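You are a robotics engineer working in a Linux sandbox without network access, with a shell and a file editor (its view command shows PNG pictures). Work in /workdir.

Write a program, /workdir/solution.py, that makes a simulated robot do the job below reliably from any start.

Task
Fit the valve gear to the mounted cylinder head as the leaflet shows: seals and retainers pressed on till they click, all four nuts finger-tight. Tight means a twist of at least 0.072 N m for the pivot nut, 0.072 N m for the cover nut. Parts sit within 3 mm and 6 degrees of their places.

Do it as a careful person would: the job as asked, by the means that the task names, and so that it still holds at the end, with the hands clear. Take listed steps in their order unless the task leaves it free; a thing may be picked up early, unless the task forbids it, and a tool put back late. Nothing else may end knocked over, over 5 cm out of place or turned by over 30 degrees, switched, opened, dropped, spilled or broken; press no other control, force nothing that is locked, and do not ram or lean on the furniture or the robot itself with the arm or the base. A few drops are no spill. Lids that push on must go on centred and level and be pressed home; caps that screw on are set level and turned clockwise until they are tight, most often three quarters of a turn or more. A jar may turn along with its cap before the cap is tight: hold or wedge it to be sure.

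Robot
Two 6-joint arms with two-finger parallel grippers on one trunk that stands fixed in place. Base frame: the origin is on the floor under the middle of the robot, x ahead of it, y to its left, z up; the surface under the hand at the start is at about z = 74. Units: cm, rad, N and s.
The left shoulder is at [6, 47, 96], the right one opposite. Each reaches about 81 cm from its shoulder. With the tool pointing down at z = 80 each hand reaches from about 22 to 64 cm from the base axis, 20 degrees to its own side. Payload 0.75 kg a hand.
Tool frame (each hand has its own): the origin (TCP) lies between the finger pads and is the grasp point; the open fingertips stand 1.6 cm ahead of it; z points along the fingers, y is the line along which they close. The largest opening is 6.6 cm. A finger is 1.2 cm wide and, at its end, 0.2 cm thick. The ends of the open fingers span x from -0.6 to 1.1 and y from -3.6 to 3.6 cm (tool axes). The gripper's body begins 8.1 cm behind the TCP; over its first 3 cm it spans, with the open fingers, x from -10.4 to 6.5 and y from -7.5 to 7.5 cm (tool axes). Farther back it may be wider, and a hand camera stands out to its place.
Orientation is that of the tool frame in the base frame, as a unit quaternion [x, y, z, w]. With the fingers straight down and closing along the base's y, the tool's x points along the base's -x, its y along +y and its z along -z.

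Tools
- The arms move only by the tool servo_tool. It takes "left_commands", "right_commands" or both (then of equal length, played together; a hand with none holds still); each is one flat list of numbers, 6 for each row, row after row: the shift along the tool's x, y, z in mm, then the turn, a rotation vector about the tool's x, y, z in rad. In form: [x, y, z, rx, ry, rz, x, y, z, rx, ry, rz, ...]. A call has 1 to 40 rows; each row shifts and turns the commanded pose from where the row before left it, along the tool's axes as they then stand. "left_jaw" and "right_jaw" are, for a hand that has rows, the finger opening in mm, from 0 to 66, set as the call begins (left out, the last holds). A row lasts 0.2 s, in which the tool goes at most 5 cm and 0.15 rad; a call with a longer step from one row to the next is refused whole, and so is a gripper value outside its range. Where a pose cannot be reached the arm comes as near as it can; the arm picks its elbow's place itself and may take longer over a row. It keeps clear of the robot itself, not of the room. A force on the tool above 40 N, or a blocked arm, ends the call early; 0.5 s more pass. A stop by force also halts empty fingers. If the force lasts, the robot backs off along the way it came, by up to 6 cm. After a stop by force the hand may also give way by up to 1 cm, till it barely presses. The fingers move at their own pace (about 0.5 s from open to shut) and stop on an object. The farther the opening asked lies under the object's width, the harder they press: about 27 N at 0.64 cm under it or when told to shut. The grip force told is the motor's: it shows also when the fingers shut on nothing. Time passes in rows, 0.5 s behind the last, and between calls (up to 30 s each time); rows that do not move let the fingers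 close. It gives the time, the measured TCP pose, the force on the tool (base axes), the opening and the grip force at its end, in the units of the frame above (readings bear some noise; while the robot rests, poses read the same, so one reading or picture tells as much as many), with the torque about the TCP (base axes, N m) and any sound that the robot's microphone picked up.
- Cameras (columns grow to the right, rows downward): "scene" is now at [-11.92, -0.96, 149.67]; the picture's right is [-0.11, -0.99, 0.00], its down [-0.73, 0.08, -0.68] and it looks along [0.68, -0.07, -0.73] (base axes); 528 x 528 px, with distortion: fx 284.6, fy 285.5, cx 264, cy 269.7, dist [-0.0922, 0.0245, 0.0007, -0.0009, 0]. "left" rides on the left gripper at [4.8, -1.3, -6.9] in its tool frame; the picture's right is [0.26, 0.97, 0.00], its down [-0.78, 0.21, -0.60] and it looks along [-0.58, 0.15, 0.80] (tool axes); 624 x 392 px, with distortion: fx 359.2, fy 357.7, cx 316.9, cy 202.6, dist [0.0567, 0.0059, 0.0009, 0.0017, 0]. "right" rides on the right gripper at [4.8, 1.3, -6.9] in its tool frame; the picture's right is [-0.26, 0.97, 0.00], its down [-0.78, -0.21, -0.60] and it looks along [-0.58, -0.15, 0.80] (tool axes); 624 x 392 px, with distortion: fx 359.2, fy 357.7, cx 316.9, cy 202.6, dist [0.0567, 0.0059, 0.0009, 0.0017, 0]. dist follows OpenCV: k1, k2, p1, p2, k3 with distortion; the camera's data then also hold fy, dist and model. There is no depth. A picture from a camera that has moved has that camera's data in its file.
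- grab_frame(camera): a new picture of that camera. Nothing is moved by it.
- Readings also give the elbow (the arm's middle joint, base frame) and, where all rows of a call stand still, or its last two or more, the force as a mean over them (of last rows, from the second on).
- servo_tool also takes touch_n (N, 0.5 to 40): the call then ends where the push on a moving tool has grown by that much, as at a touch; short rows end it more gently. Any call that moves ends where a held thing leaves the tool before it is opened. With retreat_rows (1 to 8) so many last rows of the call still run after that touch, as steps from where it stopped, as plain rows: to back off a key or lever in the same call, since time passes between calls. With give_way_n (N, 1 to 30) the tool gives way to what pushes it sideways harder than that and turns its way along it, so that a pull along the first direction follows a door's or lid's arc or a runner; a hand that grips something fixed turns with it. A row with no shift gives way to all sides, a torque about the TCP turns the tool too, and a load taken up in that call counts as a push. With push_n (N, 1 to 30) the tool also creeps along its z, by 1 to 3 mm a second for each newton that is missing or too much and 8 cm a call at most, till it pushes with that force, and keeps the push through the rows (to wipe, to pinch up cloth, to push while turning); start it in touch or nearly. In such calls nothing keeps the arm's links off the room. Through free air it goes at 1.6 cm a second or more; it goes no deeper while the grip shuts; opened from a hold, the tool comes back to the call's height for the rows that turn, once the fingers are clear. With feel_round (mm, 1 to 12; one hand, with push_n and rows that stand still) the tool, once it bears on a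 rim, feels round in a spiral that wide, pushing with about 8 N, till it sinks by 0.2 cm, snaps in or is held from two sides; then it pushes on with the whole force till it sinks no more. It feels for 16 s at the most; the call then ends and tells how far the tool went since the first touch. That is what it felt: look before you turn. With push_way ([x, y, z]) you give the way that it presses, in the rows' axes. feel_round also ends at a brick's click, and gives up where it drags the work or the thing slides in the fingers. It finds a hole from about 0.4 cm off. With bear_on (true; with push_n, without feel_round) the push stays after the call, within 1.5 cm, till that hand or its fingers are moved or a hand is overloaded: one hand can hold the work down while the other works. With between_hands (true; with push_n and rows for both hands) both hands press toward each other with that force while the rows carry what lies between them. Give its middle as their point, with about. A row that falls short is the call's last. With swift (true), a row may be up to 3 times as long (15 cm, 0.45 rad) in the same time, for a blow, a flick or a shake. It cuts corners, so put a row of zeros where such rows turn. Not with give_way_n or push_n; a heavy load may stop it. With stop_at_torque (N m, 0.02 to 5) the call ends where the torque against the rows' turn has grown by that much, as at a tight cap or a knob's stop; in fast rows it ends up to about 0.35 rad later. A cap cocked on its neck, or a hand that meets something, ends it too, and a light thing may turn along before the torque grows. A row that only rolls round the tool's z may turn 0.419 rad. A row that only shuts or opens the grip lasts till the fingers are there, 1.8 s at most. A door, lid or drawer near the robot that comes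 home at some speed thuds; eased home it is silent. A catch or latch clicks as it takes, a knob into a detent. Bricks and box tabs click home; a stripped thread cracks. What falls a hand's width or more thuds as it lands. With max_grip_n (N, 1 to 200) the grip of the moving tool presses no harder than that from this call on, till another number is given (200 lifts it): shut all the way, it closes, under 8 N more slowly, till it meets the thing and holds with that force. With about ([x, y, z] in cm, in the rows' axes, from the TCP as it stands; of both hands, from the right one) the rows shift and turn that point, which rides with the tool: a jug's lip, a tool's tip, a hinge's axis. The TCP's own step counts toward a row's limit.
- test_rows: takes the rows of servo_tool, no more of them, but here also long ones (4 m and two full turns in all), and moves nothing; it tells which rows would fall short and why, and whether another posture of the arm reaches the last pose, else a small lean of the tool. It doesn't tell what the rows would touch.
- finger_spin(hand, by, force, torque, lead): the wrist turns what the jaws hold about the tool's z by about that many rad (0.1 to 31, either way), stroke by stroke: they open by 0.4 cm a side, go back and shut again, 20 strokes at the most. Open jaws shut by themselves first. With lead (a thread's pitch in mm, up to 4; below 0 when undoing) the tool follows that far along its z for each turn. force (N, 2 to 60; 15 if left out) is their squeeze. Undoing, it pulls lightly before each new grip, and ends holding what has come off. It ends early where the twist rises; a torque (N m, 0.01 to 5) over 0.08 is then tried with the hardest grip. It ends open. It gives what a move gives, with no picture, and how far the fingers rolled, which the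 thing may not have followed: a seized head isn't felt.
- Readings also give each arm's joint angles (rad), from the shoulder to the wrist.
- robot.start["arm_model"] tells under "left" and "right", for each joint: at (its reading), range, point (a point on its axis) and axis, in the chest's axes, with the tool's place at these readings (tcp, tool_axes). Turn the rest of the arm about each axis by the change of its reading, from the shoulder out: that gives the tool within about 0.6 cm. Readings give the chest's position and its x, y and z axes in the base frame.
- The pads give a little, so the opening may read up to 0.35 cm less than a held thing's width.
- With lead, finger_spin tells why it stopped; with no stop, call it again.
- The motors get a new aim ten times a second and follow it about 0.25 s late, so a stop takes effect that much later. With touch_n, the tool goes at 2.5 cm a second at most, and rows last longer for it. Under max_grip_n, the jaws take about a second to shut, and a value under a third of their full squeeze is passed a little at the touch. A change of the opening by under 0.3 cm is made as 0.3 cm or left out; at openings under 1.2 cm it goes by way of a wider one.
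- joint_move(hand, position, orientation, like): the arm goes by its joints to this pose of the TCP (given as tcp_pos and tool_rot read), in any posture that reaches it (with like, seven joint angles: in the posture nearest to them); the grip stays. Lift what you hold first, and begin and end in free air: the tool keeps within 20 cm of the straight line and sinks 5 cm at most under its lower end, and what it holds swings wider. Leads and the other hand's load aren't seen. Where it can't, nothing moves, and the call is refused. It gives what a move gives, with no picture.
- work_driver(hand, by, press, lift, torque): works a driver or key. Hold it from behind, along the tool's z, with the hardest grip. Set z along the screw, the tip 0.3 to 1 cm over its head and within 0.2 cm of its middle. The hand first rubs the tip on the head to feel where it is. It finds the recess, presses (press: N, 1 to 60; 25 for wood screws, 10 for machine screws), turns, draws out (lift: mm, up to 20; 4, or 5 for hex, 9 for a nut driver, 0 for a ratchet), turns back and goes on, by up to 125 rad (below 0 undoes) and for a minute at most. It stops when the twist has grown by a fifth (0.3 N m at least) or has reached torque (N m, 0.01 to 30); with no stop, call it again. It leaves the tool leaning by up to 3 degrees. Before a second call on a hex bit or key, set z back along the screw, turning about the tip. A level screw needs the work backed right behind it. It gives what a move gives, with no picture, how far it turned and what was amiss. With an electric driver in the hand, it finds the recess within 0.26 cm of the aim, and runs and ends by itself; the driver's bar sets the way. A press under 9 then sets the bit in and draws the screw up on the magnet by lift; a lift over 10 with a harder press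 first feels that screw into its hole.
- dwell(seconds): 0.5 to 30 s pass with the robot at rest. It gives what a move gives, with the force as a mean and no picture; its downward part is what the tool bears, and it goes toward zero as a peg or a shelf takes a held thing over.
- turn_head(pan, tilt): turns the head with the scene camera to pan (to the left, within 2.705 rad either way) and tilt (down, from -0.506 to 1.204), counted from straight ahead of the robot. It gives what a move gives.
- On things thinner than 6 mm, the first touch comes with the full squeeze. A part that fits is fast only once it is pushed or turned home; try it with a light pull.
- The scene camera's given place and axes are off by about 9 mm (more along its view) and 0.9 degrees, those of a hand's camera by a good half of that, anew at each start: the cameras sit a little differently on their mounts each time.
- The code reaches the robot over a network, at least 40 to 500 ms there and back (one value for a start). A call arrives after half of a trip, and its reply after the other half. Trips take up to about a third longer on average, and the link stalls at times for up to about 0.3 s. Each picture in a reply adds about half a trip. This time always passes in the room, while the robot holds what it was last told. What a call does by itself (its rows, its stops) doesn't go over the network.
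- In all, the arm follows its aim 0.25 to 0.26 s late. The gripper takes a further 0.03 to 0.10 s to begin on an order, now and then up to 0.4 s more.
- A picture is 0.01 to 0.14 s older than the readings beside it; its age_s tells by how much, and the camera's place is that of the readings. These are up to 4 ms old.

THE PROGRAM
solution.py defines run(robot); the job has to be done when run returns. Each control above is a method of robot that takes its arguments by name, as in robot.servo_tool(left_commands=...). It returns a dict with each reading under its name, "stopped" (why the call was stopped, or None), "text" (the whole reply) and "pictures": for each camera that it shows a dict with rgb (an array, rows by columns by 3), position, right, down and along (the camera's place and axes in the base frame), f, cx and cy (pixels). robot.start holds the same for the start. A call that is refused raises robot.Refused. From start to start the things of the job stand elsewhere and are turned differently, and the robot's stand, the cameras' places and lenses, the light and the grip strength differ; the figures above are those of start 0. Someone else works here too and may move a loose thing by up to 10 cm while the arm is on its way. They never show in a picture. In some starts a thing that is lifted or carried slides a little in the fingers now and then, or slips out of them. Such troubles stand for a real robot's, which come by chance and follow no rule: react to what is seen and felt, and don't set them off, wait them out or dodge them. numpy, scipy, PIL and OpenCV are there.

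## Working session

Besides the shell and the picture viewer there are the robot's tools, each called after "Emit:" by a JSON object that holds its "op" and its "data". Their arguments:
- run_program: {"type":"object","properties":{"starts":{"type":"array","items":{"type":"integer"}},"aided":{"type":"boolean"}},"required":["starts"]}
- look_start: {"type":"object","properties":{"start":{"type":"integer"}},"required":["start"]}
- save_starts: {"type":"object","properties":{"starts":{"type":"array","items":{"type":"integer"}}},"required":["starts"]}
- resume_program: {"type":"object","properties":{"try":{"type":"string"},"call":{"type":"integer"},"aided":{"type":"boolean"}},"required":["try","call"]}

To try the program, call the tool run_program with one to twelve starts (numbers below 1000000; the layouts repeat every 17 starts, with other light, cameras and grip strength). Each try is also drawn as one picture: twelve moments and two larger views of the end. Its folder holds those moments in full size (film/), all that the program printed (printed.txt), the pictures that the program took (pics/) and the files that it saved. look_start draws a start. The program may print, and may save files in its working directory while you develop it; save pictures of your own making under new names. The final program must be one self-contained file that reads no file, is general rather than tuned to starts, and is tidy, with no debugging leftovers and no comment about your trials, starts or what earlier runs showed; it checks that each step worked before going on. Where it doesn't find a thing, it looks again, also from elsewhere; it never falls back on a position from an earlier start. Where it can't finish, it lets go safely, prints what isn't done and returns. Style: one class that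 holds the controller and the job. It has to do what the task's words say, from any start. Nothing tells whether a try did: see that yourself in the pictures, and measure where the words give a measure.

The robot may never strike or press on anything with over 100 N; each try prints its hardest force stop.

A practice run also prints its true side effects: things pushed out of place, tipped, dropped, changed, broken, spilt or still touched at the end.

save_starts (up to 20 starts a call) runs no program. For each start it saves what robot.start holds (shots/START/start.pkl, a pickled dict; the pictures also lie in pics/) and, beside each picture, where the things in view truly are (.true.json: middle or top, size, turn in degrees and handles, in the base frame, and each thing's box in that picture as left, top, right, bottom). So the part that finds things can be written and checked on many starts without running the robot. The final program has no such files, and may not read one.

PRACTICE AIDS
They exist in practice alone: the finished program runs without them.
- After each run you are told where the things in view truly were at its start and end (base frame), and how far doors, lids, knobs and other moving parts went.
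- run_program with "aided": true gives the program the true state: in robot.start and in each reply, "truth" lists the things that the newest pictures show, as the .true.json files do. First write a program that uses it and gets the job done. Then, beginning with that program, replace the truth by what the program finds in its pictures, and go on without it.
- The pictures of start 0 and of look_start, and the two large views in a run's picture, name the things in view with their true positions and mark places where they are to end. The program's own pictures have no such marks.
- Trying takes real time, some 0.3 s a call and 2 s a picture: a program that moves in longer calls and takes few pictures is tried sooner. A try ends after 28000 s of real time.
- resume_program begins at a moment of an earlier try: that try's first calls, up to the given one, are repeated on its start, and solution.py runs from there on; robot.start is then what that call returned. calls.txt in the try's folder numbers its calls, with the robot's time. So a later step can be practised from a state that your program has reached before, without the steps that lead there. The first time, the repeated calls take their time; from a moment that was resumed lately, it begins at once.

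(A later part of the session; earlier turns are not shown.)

Emit:
{"op": "run_program", "data": {"starts": [34,23,28,29,20,30,22,19], "aided": true}}

```text
start 34: the program ran to its end; ended at 2034 s after 1050 calls; force stops 3, the hardest at 44 N; side effects: none; picture: runs/019_start34/film.png
truly, at the start (base frame, cm): valve spring middle [29.8, 29.0, 75.5], turned 35.0 degrees; push rod middle [35.5, 21.0, 79.8], turned -90.0 degrees; rocker arm middle [25.1, -30.4, 74.5], turned 128.0 degrees; valve spring middle [39.3, -17.7, 75.5], turned -2.0 degrees; push rod middle [35.5, 17.0, 79.8], turned -90.0 degrees; rocker arm middle [32.1, -10.5, 74.5], turned -69.0 degrees; guide plate middle [33.0, -32.7, 74.8], turned 180.0 degrees; cork gasket middle [47.6, -26.9, 74.6], turned -92.0 degrees; rocker cover middle [45.6, 18.9, 77.5], turned 89.0 degrees; stem seal middle [36.9, 26.8, 74.4], turned 13.0 degrees; spring retainer middle [30.5, 2.7, 74.4], turned -173.0 degrees; spring retainer middle [24.7, -36.7, 74.4], turned -62.0 degrees; pivot nut middle [51.6, 8.1, 74.6], turned 44.0 degrees; cover nut middle [55.9, -16.1, 74.5], turned -88.0 degrees; cover nut middle [40.4, 7.4, 74.5], turned 50.0 degrees; valve gear leaflet middle [71.3, 3.8, 87.3], turned -93.0 degrees
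truly, at the end (base frame, cm): valve spring middle [42.8, -0.8, 83.9], turned -128.0 degrees; rocker arm middle [45.5, -5.1, 86.7], turned -90.0 degrees; valve spring middle [42.8, -5.2, 83.9], turned -54.0 degrees; rocker arm middle [45.5, -0.7, 86.7], turned -88.0 degrees; guide plate middle [46.6, -2.9, 84.2], turned -90.0 degrees; cork gasket middle [44.1, -3.1, 87.0], turned 90.0 degrees; rocker cover middle [45.6, 18.9, 77.5], turned 89.0 degrees; spring retainer middle [29.7, -9.6, 74.4], turned 160.0 degrees; spring retainer middle [42.8, -5.2, 85.6], turned 127.0 degrees; cover nut middle [40.4, 7.4, 74.5], turned 50.0 degrees; thrust washer middle [40.5, 40.0, 74.9], turned -90.0 degrees; valve gear leaflet middle [71.3, 3.8, 87.3], turned -93.0 degrees; bronze bush middle [33.5, 40.0, 74.6], turned -90.0 degrees; clutch hub middle [48.5, 48.8, 76.1], turned -90.0 degrees; orange banded socket middle [26.3, -55.5, 75.5], turned -90.0 degrees; pink banded socket middle [31.7, -58.3, 75.5], turned -90.0 degrees
the retainer has left the fingers; trying again
the fingers missed the retainer; trying again
the fingers missed the retainer; trying again
the fingers missed the retainer; trying again
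the fingers missed the retainer; trying again
the fingers missed the retainer; trying again
the fingers missed the retainer; trying again
the fingers missed the retainer; trying again
the fingers missed the retainer; trying again
the fingers came off the pivot nut; trying again
the fingers came off the pivot nut; trying again
the fingers came off the pivot nut; trying again
the gasket has left the fingers; trying again
the gasket has left the fingers; trying again
the cover lies otherwise than it seemed from afar; trying again

start 23: the program ran to its end; ended at 2411 s after 1283 calls; force stops 4, the hardest at 43 N; side effects: none; picture: runs/019_start23/film.png
truly, at the start (base frame, cm): valve spring middle [52.9, 32.7, 75.5], turned 33.0 degrees; push rod middle [40.5, 46.0, 79.8], turned -90.0 degrees; rocker arm middle [31.2, 27.2, 74.5], turned -151.0 degrees; valve spring middle [30.6, 37.1, 75.5], turned -74.0 degrees; push rod middle [40.5, 42.0, 79.8], turned -90.0 degrees; rocker arm middle [47.3, -10.3, 74.5], turned -139.0 degrees; guide plate middle [38.4, -9.5, 74.8], turned -88.0 degrees; cork gasket middle [58.1, 0.6, 74.7], turned -92.0 degrees; rocker cover middle [56.7, 52.5, 77.5], turned -77.0 degrees; stem seal middle [45.1, 2.9, 74.4], turned 141.0 degrees; stem seal middle [46.5, 8.7, 74.4], turned -151.0 degrees; spring retainer middle [41.0, 23.2, 74.4], turned -93.0 degrees; spring retainer middle [35.7, 13.3, 74.4], turned -30.0 degrees; pivot nut middle [31.8, 33.1, 74.6], turned -95.0 degrees; pivot nut middle [53.6, 41.3, 74.6], turned -62.0 degrees; cover nut middle [59.4, 37.9, 74.5], turned 18.0 degrees
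truly, at the end (base frame, cm): rocker cover middle [50.1, 22.0, 87.1], turned -90.0 degrees; cover nut middle [50.1, 27.7, 89.6], turned 20.0 degrees; cover nut middle [50.1, 16.3, 89.6], turned 130.0 degrees; black banded socket middle [31.3, -41.7, 75.5], turned -90.0 degrees; green banded socket middle [31.3, -36.1, 75.5], turned -90.0 degrees; white banded socket middle [36.7, -44.5, 75.5], turned -90.0 degrees; yellow banded socket middle [36.7, -38.9, 75.5], turned -90.0 degrees; orange banded socket middle [31.3, -30.5, 75.5], turned -90.0 degrees; pink banded socket middle [36.7, -33.3, 75.5], turned -90.0 degrees; call-out tray middle [54.5, -42.0, 75.4], turned -90.0 degrees; bronze bush middle [38.5, 65.0, 74.6], turned -90.0 degrees
the seal does not go on; trying again
the fingers missed the retainer; trying again
the pivot nut has left the fingers; trying again
the fingers came off the pivot nut; trying again
the gasket lies otherwise than it seemed from afar; trying again
the fingers missed the cover nut; trying again
the cover nut has left the fingers; trying again
the fingers came off the cover nut; trying again

start 28: the program ran to its end; ended at 2855 s after 1230 calls; force stops 1, the hardest at 40 N; side effects: none; picture: runs/019_start28/film.png
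truly, at the start (base frame, cm): valve spring middle [31.4, 3.1, 75.5], turned -116.0 degrees; push rod middle [35.5, 26.0, 79.8], turned -90.0 degrees; rocker arm middle [57.2, -3.2, 74.5], turned 160.0 degrees; valve spring middle [36.1, -6.4, 75.5], turned 133.0 degrees; push rod middle [35.5, 22.0, 79.8], turned -90.0 degrees; rocker arm middle [35.3, -14.3, 74.5], turned 91.0 degrees; guide plate middle [35.8, -25.0, 74.8], turned -169.0 degrees; cork gasket middle [48.2, -18.5, 74.9], turned -90.0 degrees; rocker cover middle [52.7, 21.9, 77.5], turned -2.0 degrees; stem seal middle [53.1, -6.6, 74.4], turned 176.0 degrees; spring retainer middle [36.5, 15.0, 74.4], turned -6.0 degrees; spring retainer middle [43.3, -33.8, 74.4], turned 36.0 degrees; pivot nut middle [42.8, -7.0, 74.6], turned -105.0 degrees; pivot nut middle [54.4, 13.1, 74.6], turned 2.0 degrees; cover nut middle [35.0, -31.9, 74.5], turned 52.0 degrees; cover nut middle [28.8, -30.5, 74.5], turned -149.0 degrees
truly, at the end (base frame, cm): cork gasket middle [45.0, 2.1, 83.5], turned -90.0 degrees; rocker cover middle [45.0, 2.0, 87.1], turned -90.0 degrees; cover nut middle [45.1, -3.7, 89.6], turned -10.0 degrees; cover nut middle [45.1, 7.7, 89.6], turned 117.0 degrees; orange banded socket middle [26.3, -50.5, 75.5], turned -90.0 degrees; pink banded socket middle [31.7, -53.3, 75.5], turned -90.0 degrees; bronze bush middle [33.5, 45.0, 74.6], turned -90.0 degrees; green banded socket middle [26.3, -56.1, 75.5], turned -90.0 degrees; steel plate middle [32.5, 55.0, 74.9], turned -90.0 degrees; thrust washer middle [40.5, 45.0, 74.9], turned -90.0 degrees; yellow banded socket middle [31.7, -58.9, 75.5], turned -90.0 degrees; black banded socket middle [26.3, -61.7, 75.5], turned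 -90.0 degrees; white banded socket middle [31.7, -64.5, 75.5], turned -90.0 degrees; clutch hub middle [48.5, 53.8, 76.1], turned -90.0 degrees; steel plate middle [32.5, 68.5, 74.9], turned -90.0 degrees; call-out tray middle [49.5, -62.0, 75.4], turned -90.0 degrees
the pivot nut has left the fingers; trying again
the fingers came off the pivot nut; trying again
the fingers came off the pivot nut; trying again
the fingers missed the gasket; trying again
the cover has left the fingers; trying again
the fingers came off the cover nut; trying again
the fingers came off the cover nut; trying again
the cover nut has left the fingers; trying again
the fingers came off the cover nut; trying again

start 29: the program ran to its end; ended at 2892 s after 1406 calls; force stops 0; side effects: none; picture: runs/019_start29/film.png
truly, at the start (base frame, cm): valve spring middle [44.8, 32.6, 75.5], turned 176.0 degrees; push rod middle [35.5, 26.0, 79.8], turned -90.0 degrees; rocker arm middle [27.3, -19.2, 74.5], turned -78.0 degrees; valve spring middle [33.4, -5.1, 75.5], turned 73.0 degrees; push rod middle [35.5, 22.0, 79.8], turned -90.0 degrees; rocker arm middle [32.6, 9.6, 74.5], turned 161.0 degrees; guide plate middle [39.5, -31.6, 74.8], turned 19.0 degrees; cork gasket middle [48.1, -18.8, 74.9], turned -94.0 degrees; rocker cover middle [53.1, 17.1, 77.5], turned 85.0 degrees; stem seal middle [43.4, 26.2, 74.4], turned 132.0 degrees; stem seal middle [34.1, -20.9, 74.4], turned 147.0 degrees; spring retainer middle [27.0, -11.9, 74.4], turned 138.0 degrees; spring retainer middle [33.9, 1.8, 74.4], turned -38.0 degrees; pivot nut middle [25.5, 27.3, 74.6], turned -61.0 degrees; cover nut middle [43.8, 19.5, 74.5], turned 121.0 degrees; cover nut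 middle [35.6, 16.9, 74.5], turned -124.0 degrees
truly, at the end (base frame, cm): rocker cover middle [45.1, 2.0, 87.1], turned -90.0 degrees; cover nut middle [45.1, -3.7, 89.6], turned 142.0 degrees; orange banded socket middle [26.3, -50.5, 75.5], turned -90.0 degrees; pink banded socket middle [31.7, -53.3, 75.5], turned -90.0 degrees; bronze bush middle [33.5, 45.0, 74.6], turned -90.0 degrees; green banded socket middle [26.3, -56.1, 75.5], turned -90.0 degrees; steel plate middle [32.5, 55.0, 74.9], turned -90.0 degrees; yellow banded socket middle [31.7, -58.9, 75.5], turned -90.0 degrees; thrust washer middle [40.5, 45.0, 74.9], turned -90.0 degrees; black banded socket middle [26.3, -61.7, 75.5], turned -90.0 degrees; white banded socket middle [31.7, -64.5, 75.5], turned -90.0 degrees; clutch hub middle [48.5, 53.8, 76.1], turned -90.0 degrees; steel plate middle [32.5, 68.5, 74.9], turned -90.0 degrees; call-out tray middle [49.5, -62.0, 75.4], turned -90.0 degrees
a pose is out of reach; trying again
the fingers came off the pivot nut; trying again
the gasket has left the fingers; trying again
the fingers came off the cover nut; trying again
the fingers came off the cover nut; trying again
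the fingers came off the cover nut; trying again
the fingers came off the cover nut; trying again
the fingers came off the cover nut; trying again
the fingers came off the cover nut; trying again
the fingers came off the cover nut; trying again
the fingers came off the cover nut; trying again
the fingers came off the cover nut; trying again
the fingers came off the cover nut; trying again
the fingers came off the cover nut; trying again

start 20: the program ran to its end; ended at 3282 s after 1666 calls; force stops 1, the hardest at 43 N; side effects: none; picture: runs/019_start20/film.png
truly, at the start (base frame, cm): valve spring middle [42.1, 21.4, 75.5], turned 133.0 degrees; push rod middle [45.5, 31.0, 79.8], turned -90.0 degrees; rocker arm middle [42.9, -8.7, 74.5], turned -100.0 degrees; valve spring middle [50.3, 24.3, 75.5], turned 180.0 degrees; push rod middle [45.5, 27.0, 79.8], turned -90.0 degrees; rocker arm middle [34.6, -14.0, 74.5], turned 160.0 degrees; guide plate middle [45.1, -17.8, 74.8], turned -97.0 degrees; cork gasket middle [57.9, -8.9, 74.6], turned -88.0 degrees; rocker cover middle [60.5, 37.1, 77.5], turned 82.0 degrees; stem seal middle [62.9, 21.1, 74.4], turned -48.0 degrees; stem seal middle [37.0, -0.1, 74.4], turned -59.0 degrees; spring retainer middle [45.1, -3.5, 74.4], turned -38.0 degrees; spring retainer middle [34.9, 4.9, 74.4], turned -174.0 degrees; pivot nut middle [53.4, 16.1, 74.6], turned -165.0 degrees; pivot nut middle [35.3, -21.7, 74.6], turned 163.0 degrees; cover nut middle [58.6, 21.1, 74.5], turned -6.0 degrees
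truly, at the end (base frame, cm): rocker cover middle [55.1, 7.0, 87.1], turned -90.0 degrees; cover nut middle [55.1, 1.3, 89.6], turned -101.0 degrees; valve gear leaflet middle [81.5, -0.4, 87.3], turned -103.0 degrees; orange banded socket middle [36.3, -45.5, 75.5], turned -90.0 degrees; green banded socket middle [36.3, -51.1, 75.5], turned -90.0 degrees; pink banded socket middle [41.7, -48.3, 75.5], turned -90.0 degrees; black banded socket middle [36.3, -56.7, 75.5], turned -90.0 degrees; yellow banded socket middle [41.7, -53.9, 75.5], turned -90.0 degrees; white banded socket middle [41.7, -59.5, 75.5], turned -90.0 degrees
the spring is no longer where it was; trying again
the rocker lies otherwise than it seemed from afar; trying again
the fingers missed the rocker; trying again
the fingers missed the rocker; trying again
the rocker lies otherwise than it seemed from afar; trying again
the fingers missed the rocker; trying again
the pivot nut has left the fingers; trying again
the fingers came off the cover nut; trying again
the fingers came off the cover nut; trying again
the fingers came off the cover nut; trying again
the fingers came off the cover nut; trying again
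the fingers came off the cover nut; trying again
the fingers came off the cover nut; trying again
the fingers came off the cover nut; trying again
the fingers came off the cover nut; trying again

start 30: the program ran to its end; ended at 2715 s after 1439 calls; force stops 0; side effects: none; picture: runs/019_start30/film.png
truly, at the start (base frame, cm): valve spring middle [36.3, 4.8, 75.5], turned -177.0 degrees; push rod middle [40.5, 31.0, 79.8], turned -90.0 degrees; rocker arm middle [62.6, -16.7, 74.5], turned 6.0 degrees; valve spring middle [49.5, -1.7, 75.5], turned -79.0 degrees; push rod middle [40.5, 27.0, 79.8], turned -90.0 degrees; rocker arm middle [37.4, -27.8, 74.5], turned 175.0 degrees; guide plate middle [33.8, -6.0, 74.8], turned -93.0 degrees; cork gasket middle [53.5, -12.4, 74.9], turned -92.0 degrees; rocker cover middle [55.2, 21.6, 77.5], turned -173.0 degrees; stem seal middle [54.3, -2.6, 74.4], turned -68.0 degrees; spring retainer middle [40.1, -1.5, 74.4], turned -5.0 degrees; spring retainer middle [35.7, 10.8, 74.4], turned 2.0 degrees; pivot nut middle [34.1, 18.0, 74.6], turned -108.0 degrees; pivot nut middle [34.6, 29.3, 74.6], turned 127.0 degrees; cover nut middle [41.4, -5.7, 74.5], turned 28.0 degrees; cover nut middle [45.5, -18.0, 74.5], turned 176.0 degrees
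truly, at the end (base frame, cm): rocker cover middle [50.1, 6.9, 87.1], turned -90.0 degrees; cover nut middle [50.1, 1.3, 89.6], turned -49.0 degrees; orange banded socket middle [31.3, -45.5, 75.5], turned -90.0 degrees; green banded socket middle [31.3, -51.1, 75.5], turned -90.0 degrees; pink banded socket middle [36.7, -48.3, 75.5], turned -90.0 degrees; black banded socket middle [31.3, -56.7, 75.5], turned -90.0 degrees; yellow banded socket middle [36.7, -53.9, 75.5], turned -90.0 degrees; bronze bush middle [38.5, 50.0, 74.6], turned -90.0 degrees; white banded socket middle [36.7, -59.5, 75.5], turned -90.0 degrees; thrust washer middle [45.5, 50.0, 74.9], turned -90.0 degrees; steel plate middle [37.5, 60.0, 74.9], turned -90.0 degrees; call-out tray middle [54.5, -57.0, 75.4], turned -90.0 degrees; clutch hub middle [53.5, 58.8, 76.1], turned -90.0 degrees
a pose is out of reach; trying again
the pivot nut is no longer where it was; trying again
the fingers came off the pivot nut; trying again
the fingers came off the pivot nut; trying again
the fingers came off the cover nut; trying again
the fingers came off the cover nut; trying again
the fingers came off the cover nut; trying again
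the fingers came off the cover nut; trying again
the fingers came off the cover nut; trying again
the fingers came off the cover nut; trying again
the fingers came off the cover nut; trying again
the fingers came off the cover nut; trying again

start 22: the program ran to its end; ended at 2505 s after 1217 calls; force stops 0; side effects: none; picture: runs/019_start22/film.png
truly, at the start (base frame, cm): valve spring middle [36.0, -7.3, 75.5], turned -175.0 degrees; push rod middle [35.5, 16.0, 79.8], turned -90.0 degrees; rocker arm middle [30.0, -2.5, 74.5], turned -83.0 degrees; valve spring middle [33.2, -17.7, 75.5], turned -102.0 degrees; push rod middle [35.5, 12.0, 79.8], turned -90.0 degrees; rocker arm middle [38.0, -39.2, 74.5], turned 59.0 degrees; guide plate middle [34.8, -25.9, 74.8], turned 20.0 degrees; cork gasket middle [54.2, -30.1, 74.6], turned -79.0 degrees; rocker cover middle [51.0, 21.9, 77.5], turned 98.0 degrees; stem seal middle [42.0, 3.8, 74.4], turned 114.0 degrees; spring retainer middle [42.5, -17.4, 74.4], turned 98.0 degrees; spring retainer middle [40.8, 10.6, 74.4], turned 61.0 degrees; pivot nut middle [37.6, -0.5, 74.6], turned -116.0 degrees; pivot nut middle [47.7, 1.5, 74.6], turned -92.0 degrees; cover nut middle [30.4, -8.6, 74.5], turned -5.0 degrees; cover nut middle [30.8, 7.8, 74.5], turned 26.0 degrees
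truly, at the end (base frame, cm): cork gasket middle [45.0, -8.0, 83.5], turned 90.0 degrees; rocker cover middle [45.0, -7.9, 87.1], turned -90.0 degrees; cover nut middle [45.1, -13.7, 89.6], turned 39.0 degrees; cover nut middle [45.1, -2.3, 89.6], turned 50.0 degrees; steel plate middle [32.5, 45.0, 74.9], turned -90.0 degrees; bronze bush middle [33.5, 35.0, 74.6], turned -90.0 degrees; steel plate middle [32.5, 58.5, 74.9], turned -90.0 degrees; orange banded socket middle [26.3, -60.5, 75.5], turned -90.0 degrees; thrust washer middle [40.5, 35.0, 74.9], turned -90.0 degrees; pink banded socket middle [31.7, -63.3, 75.5], turned -90.0 degrees; green banded socket middle [26.3, -66.1, 75.5], turned -90.0 degrees; clutch hub middle [48.5, 43.8, 76.1], turned -90.0 degrees; yellow banded socket middle [31.7, -68.9, 75.5], turned -90.0 degrees; clutch basket middle [48.5, 58.5, 75.7], turned -90.0 degrees; black banded socket middle [26.3, -71.7, 75.5], turned -90.0 degrees
the fingers missed the seal; trying again
the fingers came off the pivot nut; trying again
the fingers missed the gasket; trying again
the fingers missed the gasket; trying again
the gasket has left the fingers; trying again
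the fingers came off the cover nut; trying again
the fingers came off the cover nut; trying again
the fingers came off the cover nut; trying again
the fingers came off the cover nut; trying again

start 19: the program ran to its end; ended at 522 s after 256 calls; force stops 0; side effects: none; picture: runs/019_start19/film.png
truly, at the start (base frame, cm): valve spring middle [42.4, 9.1, 75.5], turned -89.0 degrees; push rod middle [45.5, 26.0, 79.8], turned -90.0 degrees; rocker arm middle [37.8, 4.5, 74.5], turned -4.0 degrees; valve spring middle [41.9, -7.3, 75.5], turned 105.0 degrees; push rod middle [45.5, 22.0, 79.8], turned -90.0 degrees; rocker arm middle [51.4, -30.7, 74.5], turned -79.0 degrees; guide plate middle [41.8, -31.5, 74.8], turned 102.0 degrees; cork gasket middle [57.5, -20.3, 74.8], turned -90.0 degrees; rocker cover middle [55.2, 30.9, 77.5], turned 113.0 degrees; stem seal middle [44.3, 14.4, 74.4], turned -127.0 degrees; stem seal middle [45.9, -23.6, 74.4], turned -63.0 degrees; spring retainer middle [45.8, -17.8, 74.4], turned 3.0 degrees; spring retainer middle [50.0, 16.3, 74.4], turned -53.0 degrees; pivot nut middle [34.1, 22.8, 74.6], turned -113.0 degrees; pivot nut middle [55.4, 14.8, 74.6], turned -173.0 degrees; cover nut middle [48.1, -5.7, 74.5], turned 26.0 degrees
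truly, at the end (base frame, cm): valve spring middle [52.8, 4.2, 83.9], turned -173.0 degrees; push rod middle [45.5, 26.0, 79.8], turned -90.0 degrees; rocker arm middle [37.8, 4.5, 74.5], turned -4.0 degrees; valve spring middle [52.8, -0.2, 83.9], turned 146.0 degrees; push rod middle [45.5, 22.0, 79.8], turned -90.0 degrees; rocker arm middle [51.4, -30.7, 74.5], turned -79.0 degrees; guide plate middle [41.8, -31.5, 74.8], turned 102.0 degrees; cork gasket middle [57.5, -20.3, 74.8], turned -90.0 degrees; rocker cover middle [55.2, 30.9, 77.5], turned 113.0 degrees; stem seal middle [52.8, 4.2, 83.4], turned 124.0 degrees; stem seal middle [52.8, -0.2, 83.4], turned 93.0 degrees; spring retainer middle [45.8, -17.8, 74.4], turned 3.0 degrees; spring retainer middle [52.8, 4.2, 85.7], turned 123.0 degrees; pivot nut middle [34.1, 22.8, 74.6], turned -113.0 degrees; pivot nut middle [55.4, 14.8, 74.6], turned -173.0 degrees; orange banded socket middle [36.3, -50.5, 75.5], turned -90.0 degrees
the fingers missed the retainer; trying again
the retainer lies otherwise than it seemed from afar; trying again
a pose is out of reach; trying again
a pose is out of reach; trying again
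a pose is out of reach; trying again
a pose is out of reach; trying again
a pose is out of reach; trying again
a pose is out of reach; trying again
a pose is out of reach; trying again
a pose is out of reach; trying again
a pose is out of reach; trying again
a pose is out of reach; trying again
```

```bash
cd /workdir && ls && wc -l src/* dev/devjob.py && cat src/a_geom.py src/b_view.py
```

```text
dev
pics
runs
shots
solution.py
src
start0
   192 src/a_geom.py
   199 src/b_view.py
   180 src/c_parts.py
    87 src/d_arm.py
   227 src/e_drive.py
   141 src/f_see.py
   285 src/g_plan.py
   356 src/h_act.py
   242 src/i_find.py
    91 src/j_job.py
    86 dev/devjob.py
  2086 total
import collections
import functools
import itertools
import math

import cv2
import numpy as np
from scipy.spatial.transform import Rotation

TABLE = 74.0
UP = np.array([0.0, 0.0, 1.0])
DEG = math.pi / 180


class Record:
    """Named values that belong together."""

    def __init__(self, **values):
        vars(self).update(values)


# ------------------------------------------------------------------------------- poses

def turn(vector):
    return cv2.Rodrigues(np.asarray(vector, float))[0]


def turn_vector(matrix):
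    return Rotation.from_matrix(matrix[:3, :3]).as_rotvec()


def pose(place=(0, 0, 0), yaw=0.0, axes=None):
    out = np.eye(4)
    out[:3, :3] = turn([0, 0, yaw]) if axes is None else axes
    out[:3, 3] = place
    return out


def inv(a):
    return pose(-a[:3, :3].T @ a[:3, 3], axes=a[:3, :3].T)


def apply(a, points):
    return np.asarray(points, float) @ a[:3, :3].T + a[:3, 3]


def shifted(a, shift):
    return pose(a[:3, 3] + shift, axes=a[:3, :3])


def nudged(a, step):
    """The pose shifted by step[:3] and turned about its own origin by step[3:]."""
    return pose(a[:3, 3] + step[:3], axes=turn(step[3:]) @ a[:3, :3])


def step_between(a, b):
    return np.r_[b[:3, 3] - a[:3, 3], turn_vector(b[:3, :3] @ a[:3, :3].T)]


def blend(a, b, share):
    return nudged(a, step_between(a, b) * share)


def yaw_of(a):
    return math.atan2(a[1, 0] - a[0, 1], a[0, 0] + a[1, 1])


def lean_of(a):
    return math.acos(min(1.0, max(-1.0, a[2, 2])))


def wrap(angle, period=2 * math.pi):
    return (angle + period / 2) % period - period / 2


def unit(v):
    return v / np.maximum(np.linalg.norm(v, axis=-1, keepdims=True), 1e-12)


def norm(v):
    return float(np.linalg.norm(v))


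def level(yaw):
    return np.array([math.cos(yaw), math.sin(yaw), 0.0])


def bearing(v):
    return math.atan2(v[1], v[0])


# ------------------------------------------------------------------------------ shapes

def solid(low, high, holes=(), edges="lhs"):
    """The convex hull of two rings of corners, less its holes; low, high and side edges may be looked for."""
    low, high = np.array(low, float), np.array(high, float)
    corners = np.vstack([low, high])
    centre, after_low, after_high = corners.mean(0), np.roll(low, -1, 0), np.roll(high, -1, 0)
    normals = np.vstack([np.cross(after_high - low, high - after_low),
                         np.cross(low, after_low).sum(0), np.cross(high, after_high).sum(0)])
    spots = np.vstack([(low + after_high) / 2, low[0], high[0]])
    normals = unit(normals) * np.sign(np.sum(normals * (spots - centre), 1))[:, None]
    return Record(low=low, high=high, holes=list(holes), edges=edges, centre=centre, normals=normals,
                  radius=np.linalg.norm(corners - centre, axis=1).max(), offsets=np.sum(normals * spots, 1))


def edge_samples(body, gap, edges=None):
    """Rows of (point, step along the edge, the normals of the two faces that meet there)."""
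    k, n, low, high, rows = len(body.low), body.normals, body.low, body.high, []
    for i in range(k):
        j = (i + 1) % k
        for key, a, b, other in (("l", low[i], low[j], n[k]), ("h", high[i], high[j], n[k + 1]),
                                 ("s", low[i], high[i], n[i - 1])):
            if key in (edges or body.edges):
                count = int(norm(b - a) / gap + 0.613) or 1
                rows += [np.r_[a + (b - a) * (m + 0.5) / count, (b - a) / count, n[i], other] for m in range(count)]
    return rows + [row for hole in body.holes for row in edge_samples(hole, gap)]


def span(body, eye, rays, grow):
    """Where the rays enter and leave a solid's hull, as shares of their length."""
    room, rate = body.offsets + grow - body.normals @ eye, rays @ body.normals.T
    rate[np.abs(rate) < 1e-9] = 1e-9
    at = room / rate
    return np.where(rate < 0, at, -np.inf).max(1), np.where(rate > 0, at, np.inf).min(1)


def prism(outline, z0, z1, holes=(), edges="lhs", top=None):
    def ring(points, z):
        return np.c_[np.array(points, float), np.full(len(points), z)]
    cuts = [prism(hole, z0, z1, edges="lh") if isinstance(hole, np.ndarray) else hole for hole in holes]
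    return solid(ring(outline, z0), ring(outline if top is None else top, z1), cuts, edges)


def circle(radius, x=0.0, y=0.0, sides=20):
    angles = np.arange(sides) * 2 * math.pi / sides
    return np.c_[x + radius * np.cos(angles), y + radius * np.sin(angles)]


def post(radius, z0, z1, x=0.0, y=0.0, top=None, bore=0.0, edges="lhs"):
    holes = [circle(bore, x, y)] if bore else []
    return prism(circle(radius, x, y), z0, z1, holes, edges, None if top is None else circle(top, x, y))


def rounded(x0, x1, half, radius=0.0, steps=1):
    """The outline of a rectangle from x0 to x1 with its corners cut in so many steps."""
    points = []
    for quarter, (x, y) in enumerate(((x1 - radius, half - radius), (x0 + radius, half - radius),
                                      (x0 + radius, radius - half), (x1 - radius, radius - half))):
        angles = (quarter + np.linspace(0, 1, steps + 1 if radius else 1)) * math.pi / 2
        points += [(x + radius * math.cos(a), y + radius * math.sin(a)) for a in angles]
    return np.array(points)


def shape(solids, gap=0.15):
    """Solids in a frame of their own, with sample points along their edges."""
    rows = np.array([row for body in solids for row in edge_samples(body, gap)]).reshape(-1, 12)
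    corners = np.vstack([np.vstack([body.low, body.high]) for body in solids])
    centre = (corners.min(0) + corners.max(0)) / 2
    return Record(solids=solids, points=rows[:, :3], steps=rows[:, 3:6], first=rows[:, 6:9], second=rows[:, 9:],
                  crease=np.sum(rows[:, 6:9] * rows[:, 9:], 1) < 0.75, corners=corners, centre=centre,
                  radius=np.linalg.norm(corners - centre, axis=1).max())


def hides(form, eye, points, grow=-0.012):
    """Which of the points a shape hides from the eye."""
    rays = points - eye
    hidden, ways = np.zeros(len(points), bool), unit(rays)
    for body in form.solids:
        to = body.centre - eye
        near = np.flatnonzero(~hidden & (to @ to - (ways @ to) ** 2 < (body.radius + abs(grow)) ** 2))
        if len(near):
            enter, leave = span(body, eye, rays[near], grow)
            enter, leave = np.maximum(enter, 0), np.minimum(leave, 1)
            hit = enter < leave
            for hole in body.holes:
                first, last = span(hole, eye, rays[near], np.r_[np.full(len(hole.low), -grow), [abs(grow)] * 2])
                hit &= (first > enter + 1e-6) | (last < leave - 1e-6)
            hidden[near] = hit
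    return hidden


def gap_to(form, points, limit=3.0):
    """Roughly how far the nearest of the points lies outside a shape (below zero inside), up to a limit."""
    for body in form.solids:
        near = points[np.sum((points - body.centre) ** 2, 1) < (body.radius + max(limit, 0)) ** 2]
        if len(near):
            out = (near @ body.normals.T - body.offsets).max(1)
            for hole in body.holes:
                out = np.maximum(out, -(near @ hole.normals[:-2].T - hole.offsets[:-2]).max(1))
            limit = min(limit, out.min())
    return limit


# ---------------------------------------------------------------------------- pictures

def view_of(picture, upright=True):
    """A picture without distortion (a hand's is also turned upright) and its camera's pose."""
    rgb = np.asarray(picture["rgb"])
    height, width = rgb.shape[:2]
    f, centre = float(picture["f"]), np.array([picture["cx"], picture["cy"]], float)
    lens = np.array([[f, 0, centre[0]], [0, picture.get("fy", f), centre[1]], [0, 0, 1]])
    plain = np.array([[f, 0, centre[0]], [0, f, centre[1]], [0, 0, 1]])
    maps = cv2.initUndistortRectifyMap(lens, np.array(picture.get("dist", np.zeros(5)), float), None, plain,
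                                       (width, height), cv2.CV_32FC1)
    axes = Rotation.from_matrix(np.array([picture["right"], picture["down"], picture["along"]]).T).as_matrix()
    if upright:
        maps = [np.ascontiguousarray(m[::-1, ::-1]) for m in maps]
        centre, axes = np.array([width - 1, height - 1]) - centre, axes * [-1, -1, 1]
    rgb = cv2.remap(rgb.astype(np.float32), *maps, cv2.INTER_CUBIC, borderMode=cv2.BORDER_REPLICATE).clip(0, 255)
    valid = (maps[0] > 2) & (maps[0] < width - 3) & (maps[1] > 2) & (maps[1] < height - 3)
    place = pose(picture["position"], axes=axes)
    return Record(f=f, centre=centre, size=np.array([width, height]), rgb=rgb, valid=valid, read=place, pose=place,
                  smooth=cv2.GaussianBlur(rgb, (0, 0), 0.6), held=[], slopes=None)


def project(view, points):
    local = apply(inv(view.pose), points)
    return local[..., :2] / np.maximum(local[..., 2:], 0.3) * view.f + view.centre


def rays_of(view, pixels):
    flat = (np.asarray(pixels, float) - view.centre) / view.f
    return np.concatenate([flat, np.ones_like(flat[..., :1])], -1) @ view.pose[:3, :3].T


def on_plane(view, pixels, z):
    rays = rays_of(view, pixels)
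    return view.pose[:3, 3] + rays * ((z - view.pose[2, 3]) / np.minimum(rays[..., 2:], -1e-3))


def colours(view, pixels):
    pixels = np.asarray(pixels, np.float32)
    grid = pixels.reshape(-1, pixels.shape[-2], 2)
    out = cv2.remap(view.smooth, grid[..., 0], grid[..., 1], cv2.INTER_CUBIC, borderMode=cv2.BORDER_REPLICATE)
    return out.reshape(*pixels.shape[:-1], 3)


def sees(view, points, others=(), margin=0.06):
    """Which points lie in the picture, clear of the hand and of the other (shape, pose) pairs."""
    spots = np.round(project(view, points)).astype(int)
    seen = np.all((spots >= 0) & (spots < view.size), -1) & ((points - view.pose[:3, 3]) @ view.pose[:3, 2] > 1)
    seen[seen] = view.valid[spots[seen, 1], spots[seen, 0]]
    blockers = [(form, view.pose @ place, margin) for form, place in view.held]
    for form, place, grow in blockers + [(form, place, -0.012) for form, place in others]:
        back, index = inv(place), np.flatnonzero(seen)
        seen[index] = ~hides(form, apply(back, view.pose[:3, 3]), apply(back, points[index]), grow)
    return seen


def outline(view, form, place, others=(), margin=0.06):
    """The edges of a shape that a view shows, and how they move in it with the shape's pose."""
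    to_eye = apply(inv(place), view.pose[:3, 3]) - form.points
    rim = np.sum(to_eye * form.first, 1) * np.sum(to_eye * form.second, 1) < 0
    index = np.flatnonzero(rim | form.crease)
    index = index[sees(view, apply(place, form.points[index]), [(form, place), *others], margin)]
    points, steps = apply(place, form.points[index]), form.steps[index] @ place[:3, :3].T
    along = project(view, points + steps / 2) - project(view, points - steps / 2)
    weights = np.minimum(np.linalg.norm(along, axis=1) / 4, 1) * np.where(rim[index], 1.0, 0.6)
    normals = unit(along)[:, ::-1] * [1, -1]
    local = apply(inv(view.pose), points)
    rate = np.c_[normals, -np.sum(normals * local[:, :2], 1) / local[:, 2]] * view.f / local[:, 2:]
    rate = rate @ view.pose[:3, :3].T
    return Record(index=index, pixels=project(view, points), along=unit(along), normals=normals, weights=weights,
                  jacobian=np.c_[rate, np.cross(points - place[:3, 3], rate)])


def edges_near(view, edge, reach, keep=5):
    """For each sample of an outline, where the picture has edges along its normal, and how clear they are."""
    offsets = np.arange(-reach - 1, reach + 1.01, 0.5)
    lines = edge.pixels[:, None] + edge.normals[:, None] * offsets[:, None]
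    profile = np.mean([colours(view, lines + edge.along[:, None] * side) for side in (-1.3, 0, 1.3)], 0)
    slope = np.linalg.norm(profile[:, 2:] - profile[:, :-2], axis=2)
    left, mid, right = slope[:, :-2], slope[:, 1:-1], slope[:, 2:]
    clear = mid / (1.6 + 0.03 * profile[:, 2:-2].mean(2))
    clear = np.where((mid > left) & (mid >= right), clear ** 2 / (1 + clear ** 2), 0)
    spots = offsets[2:-2] + 0.25 * ((left - right) / np.minimum(left - 2 * mid + right, -1e-6)).clip(-1, 1)
    best = np.argsort(-mid * (clear > 0), 1)[:, :keep]
    strength = np.take_along_axis(mid, best, 1)
    return (np.take_along_axis(spots, best, 1),
            np.take_along_axis(clear, best, 1) * (strength / np.maximum(strength[:, :1], 1e-6)) ** 0.25)


def match(spots, clear, moved, width):
    """Each sample's share of belief in the edges near it, their mean offset, and its best agreement."""
    belief = clear * np.exp(-0.5 * ((spots - moved[..., None]) / width) ** 2)
    total = belief.sum(-1)
    return total / (total + 0.25), np.sum(belief * spots, -1) / (total + 1e-12), belief.max(-1)


def fit(view, form, prior, spread, others=(), reach=8.0, start=None, tries=24, margin=0.06):
    """A shape's pose as a picture shows it, kept near a prior pose by the given spreads."""
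    spread = np.asarray(spread, float)
    cover = np.diag(spread ** 2) if spread.ndim == 1 else spread
    stiffness, place = np.linalg.inv(cover), prior if start is None else start
    for width_of_search in (reach, min(reach, 4.0), 2.5):
        edge = outline(view, form, place, others, margin)
        length = edge.weights.sum()
        if length < 3:
            return Record(pose=prior, measured=prior, score=0.0, length=0.0, info=np.zeros((6, 6)), surprise=0.0)
        spots, clear = edges_near(view, edge, width_of_search + 1)
        jacobian, home = edge.jacobian, step_between(place, prior)
        weights = edge.weights * min(0.6, 60 / length)
        motion = jacobian.T @ (jacobian * edge.weights[:, None]) / length
        root = np.linalg.cholesky(np.linalg.inv(stiffness + motion * 10 / width_of_search ** 2))
        steps = np.vstack([np.zeros(6), np.random.default_rng(0).normal(size=(tries - 1, 6)) @ root.T])
        for width in np.repeat(np.geomspace(max(width_of_search / 3.5, 0.9), 0.7, 5), 2):
            share, target, _ = match(spots, clear, steps @ jacobian.T, width)
            weighted = jacobian * (share * weights / width ** 2)[..., None]
            info = weighted.transpose(0, 2, 1) @ jacobian
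            pull = np.einsum("hni,hn->hi", weighted, target) + stiffness @ home
            steps = np.linalg.solve(info + stiffness, pull[..., None])[..., 0]
        agree = match(spots, clear, steps @ jacobian.T, 0.9)[2]
        best = np.argmax(agree @ weights - 0.25 * np.sum((steps - home) @ stiffness * (steps - home), 1))
        place, tries = nudged(place, steps[best]), 1
    away = step_between(prior, place)
    unbiased = nudged(place, np.linalg.solve(info[best] + 0.3 * stiffness, stiffness @ away))
    return Record(pose=place, measured=unbiased, score=float(agree[best] @ edge.weights / length), length=length,
                  info=info[best], surprise=math.sqrt(away @ stiffness @ away))


def slopes_of(view):
    """At half size, how clearly the picture has an edge at each pixel, for eight directions."""
    if view.slopes is None:
        across, down = (cv2.Sobel(view.smooth, cv2.CV_32F, *order, scale=1 / 8) for order in ((1, 0), (0, 1)))
        floor, view.slopes = 2.5 + 0.04 * view.smooth.mean(2), []
        for angle in np.arange(8) * math.pi / 8:
            normal = np.sum((across * math.cos(angle) + down * math.sin(angle)) ** 2, 2)
            skew = np.sum((down * math.cos(angle) - across * math.sin(angle)) ** 2, 2)
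            slope = cv2.dilate(normal / (normal + 6 * skew + floor ** 2), np.ones((3, 3)))
            slope = cv2.GaussianBlur(slope, (0, 0), 1.2)
            view.slopes.append(cv2.resize(slope - cv2.blur(slope, (21, 21)) * 0.7, None, fx=0.5, fy=0.5,
                                          interpolation=cv2.INTER_AREA))
    return view.slopes


def sweep(view, form, places, reach, others=(), keep=4):
    """The poses, each shifted across the view by up to reach pixels, at which the edges agree best."""
    half, found, out = int(reach / 2) + 1, [], []
    padded = [np.pad(slope, half + 1) for slope in slopes_of(view)]
    for place in places:
        edge = outline(view, form, place, others)
        total = np.zeros((2 * half + 1, 2 * half + 1), np.float32)
        bins = np.round(np.arctan2(edge.normals[:, 1], edge.normals[:, 0]) * 8 / math.pi).astype(int) % 8
        for (u, v), k, weight in zip(np.round((edge.pixels - 0.5) / 2).astype(int) + 1, bins, edge.weights):
            total += padded[k][v:v + 2 * half + 1, u:u + 2 * half + 1] * weight
        total /= edge.weights.sum() + 5
        peaks = np.argwhere(total == cv2.dilate(total, np.ones((5, 5))))
        for v, u in peaks[np.argsort(-total[peaks[:, 0], peaks[:, 1]])[:2]]:
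            found.append((total[v, u], place, 2.0 * np.array([u - half, v - half])))
    for _, place, shift in sorted(found, key=lambda item: -item[0])[:keep]:
        eye, middle = view.pose[:3, 3], apply(place, form.centre)
        swing = turn(np.cross(unit(middle - eye), unit(rays_of(view, project(view, middle) + shift))))
        out.append(pose(eye - swing @ eye, axes=swing) @ place)
    return out


def mask_of(view, form, place, grow=0.0):
    """The pixels that a shape covers."""
    mask, corners = np.zeros(view.valid.shape, bool), project(view, apply(place, form.corners))
    pad = 2 + grow * view.f / max(norm(apply(place, form.centre) - view.pose[:3, 3]) - form.radius, 3)
    (u0, v0), (u1, v1) = (np.clip(p, 0, view.size).astype(int) for p in (corners.min(0) - pad, corners.max(0) + pad))
    if u1 > u0 and v1 > v0:
        step = 2 if form.radius > 4 else 1
        pixels = np.stack(np.meshgrid(np.arange(u0, u1, step), np.arange(v0, v1, step)), -1)
        eye, back = view.pose[:3, 3], inv(place)
        hit = hides(form, apply(back, eye), apply(back, eye + 99 * rays_of(view, pixels.reshape(-1, 2))), grow)
        mask[v0:v1, u0:u1] = np.kron(hit.reshape(pixels.shape[:2]), np.ones((step, step), bool))[:v1 - v0, :u1 - u0]
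    return mask


def hues_of(rgb, against):
    """Greenness, blueness and brightness of colours against another."""
    logs = np.log((rgb + 8) / (against + 8))
    blue = logs[..., 2] - logs[..., 0]
    return logs[..., 1] - logs[..., 0] - 0.38 * blue, blue, logs.mean(-1)


def tints_of(view, bench):
    """For each tint, the pixels that have it, given roughly the bench's colour in this picture."""
    green, blue, _ = hues_of(view.smooth, bench)
    plain = np.where((view.open & (np.abs(green) < 0.07) & (np.abs(blue) < 0.3))[..., None], view.smooth, bench)
    hues = hues_of(view.smooth, cv2.medianBlur(np.round(plain).astype(np.uint8), 91).astype(np.float32))
    tints = {name: np.all([(value > low) & (value < high) for value, (low, high) in zip(hues, ranges)], 0)
             for name, ranges in TINTS.items()}
    tints["brass"] |= view.smooth.min(2) > 235
    return tints


def swell(mask, pixels):
    return cv2.dilate(mask.astype(np.uint8), cv2.getStructuringElement(cv2.MORPH_ELLIPSE, (2 * pixels + 1,) * 2)) > 0
```

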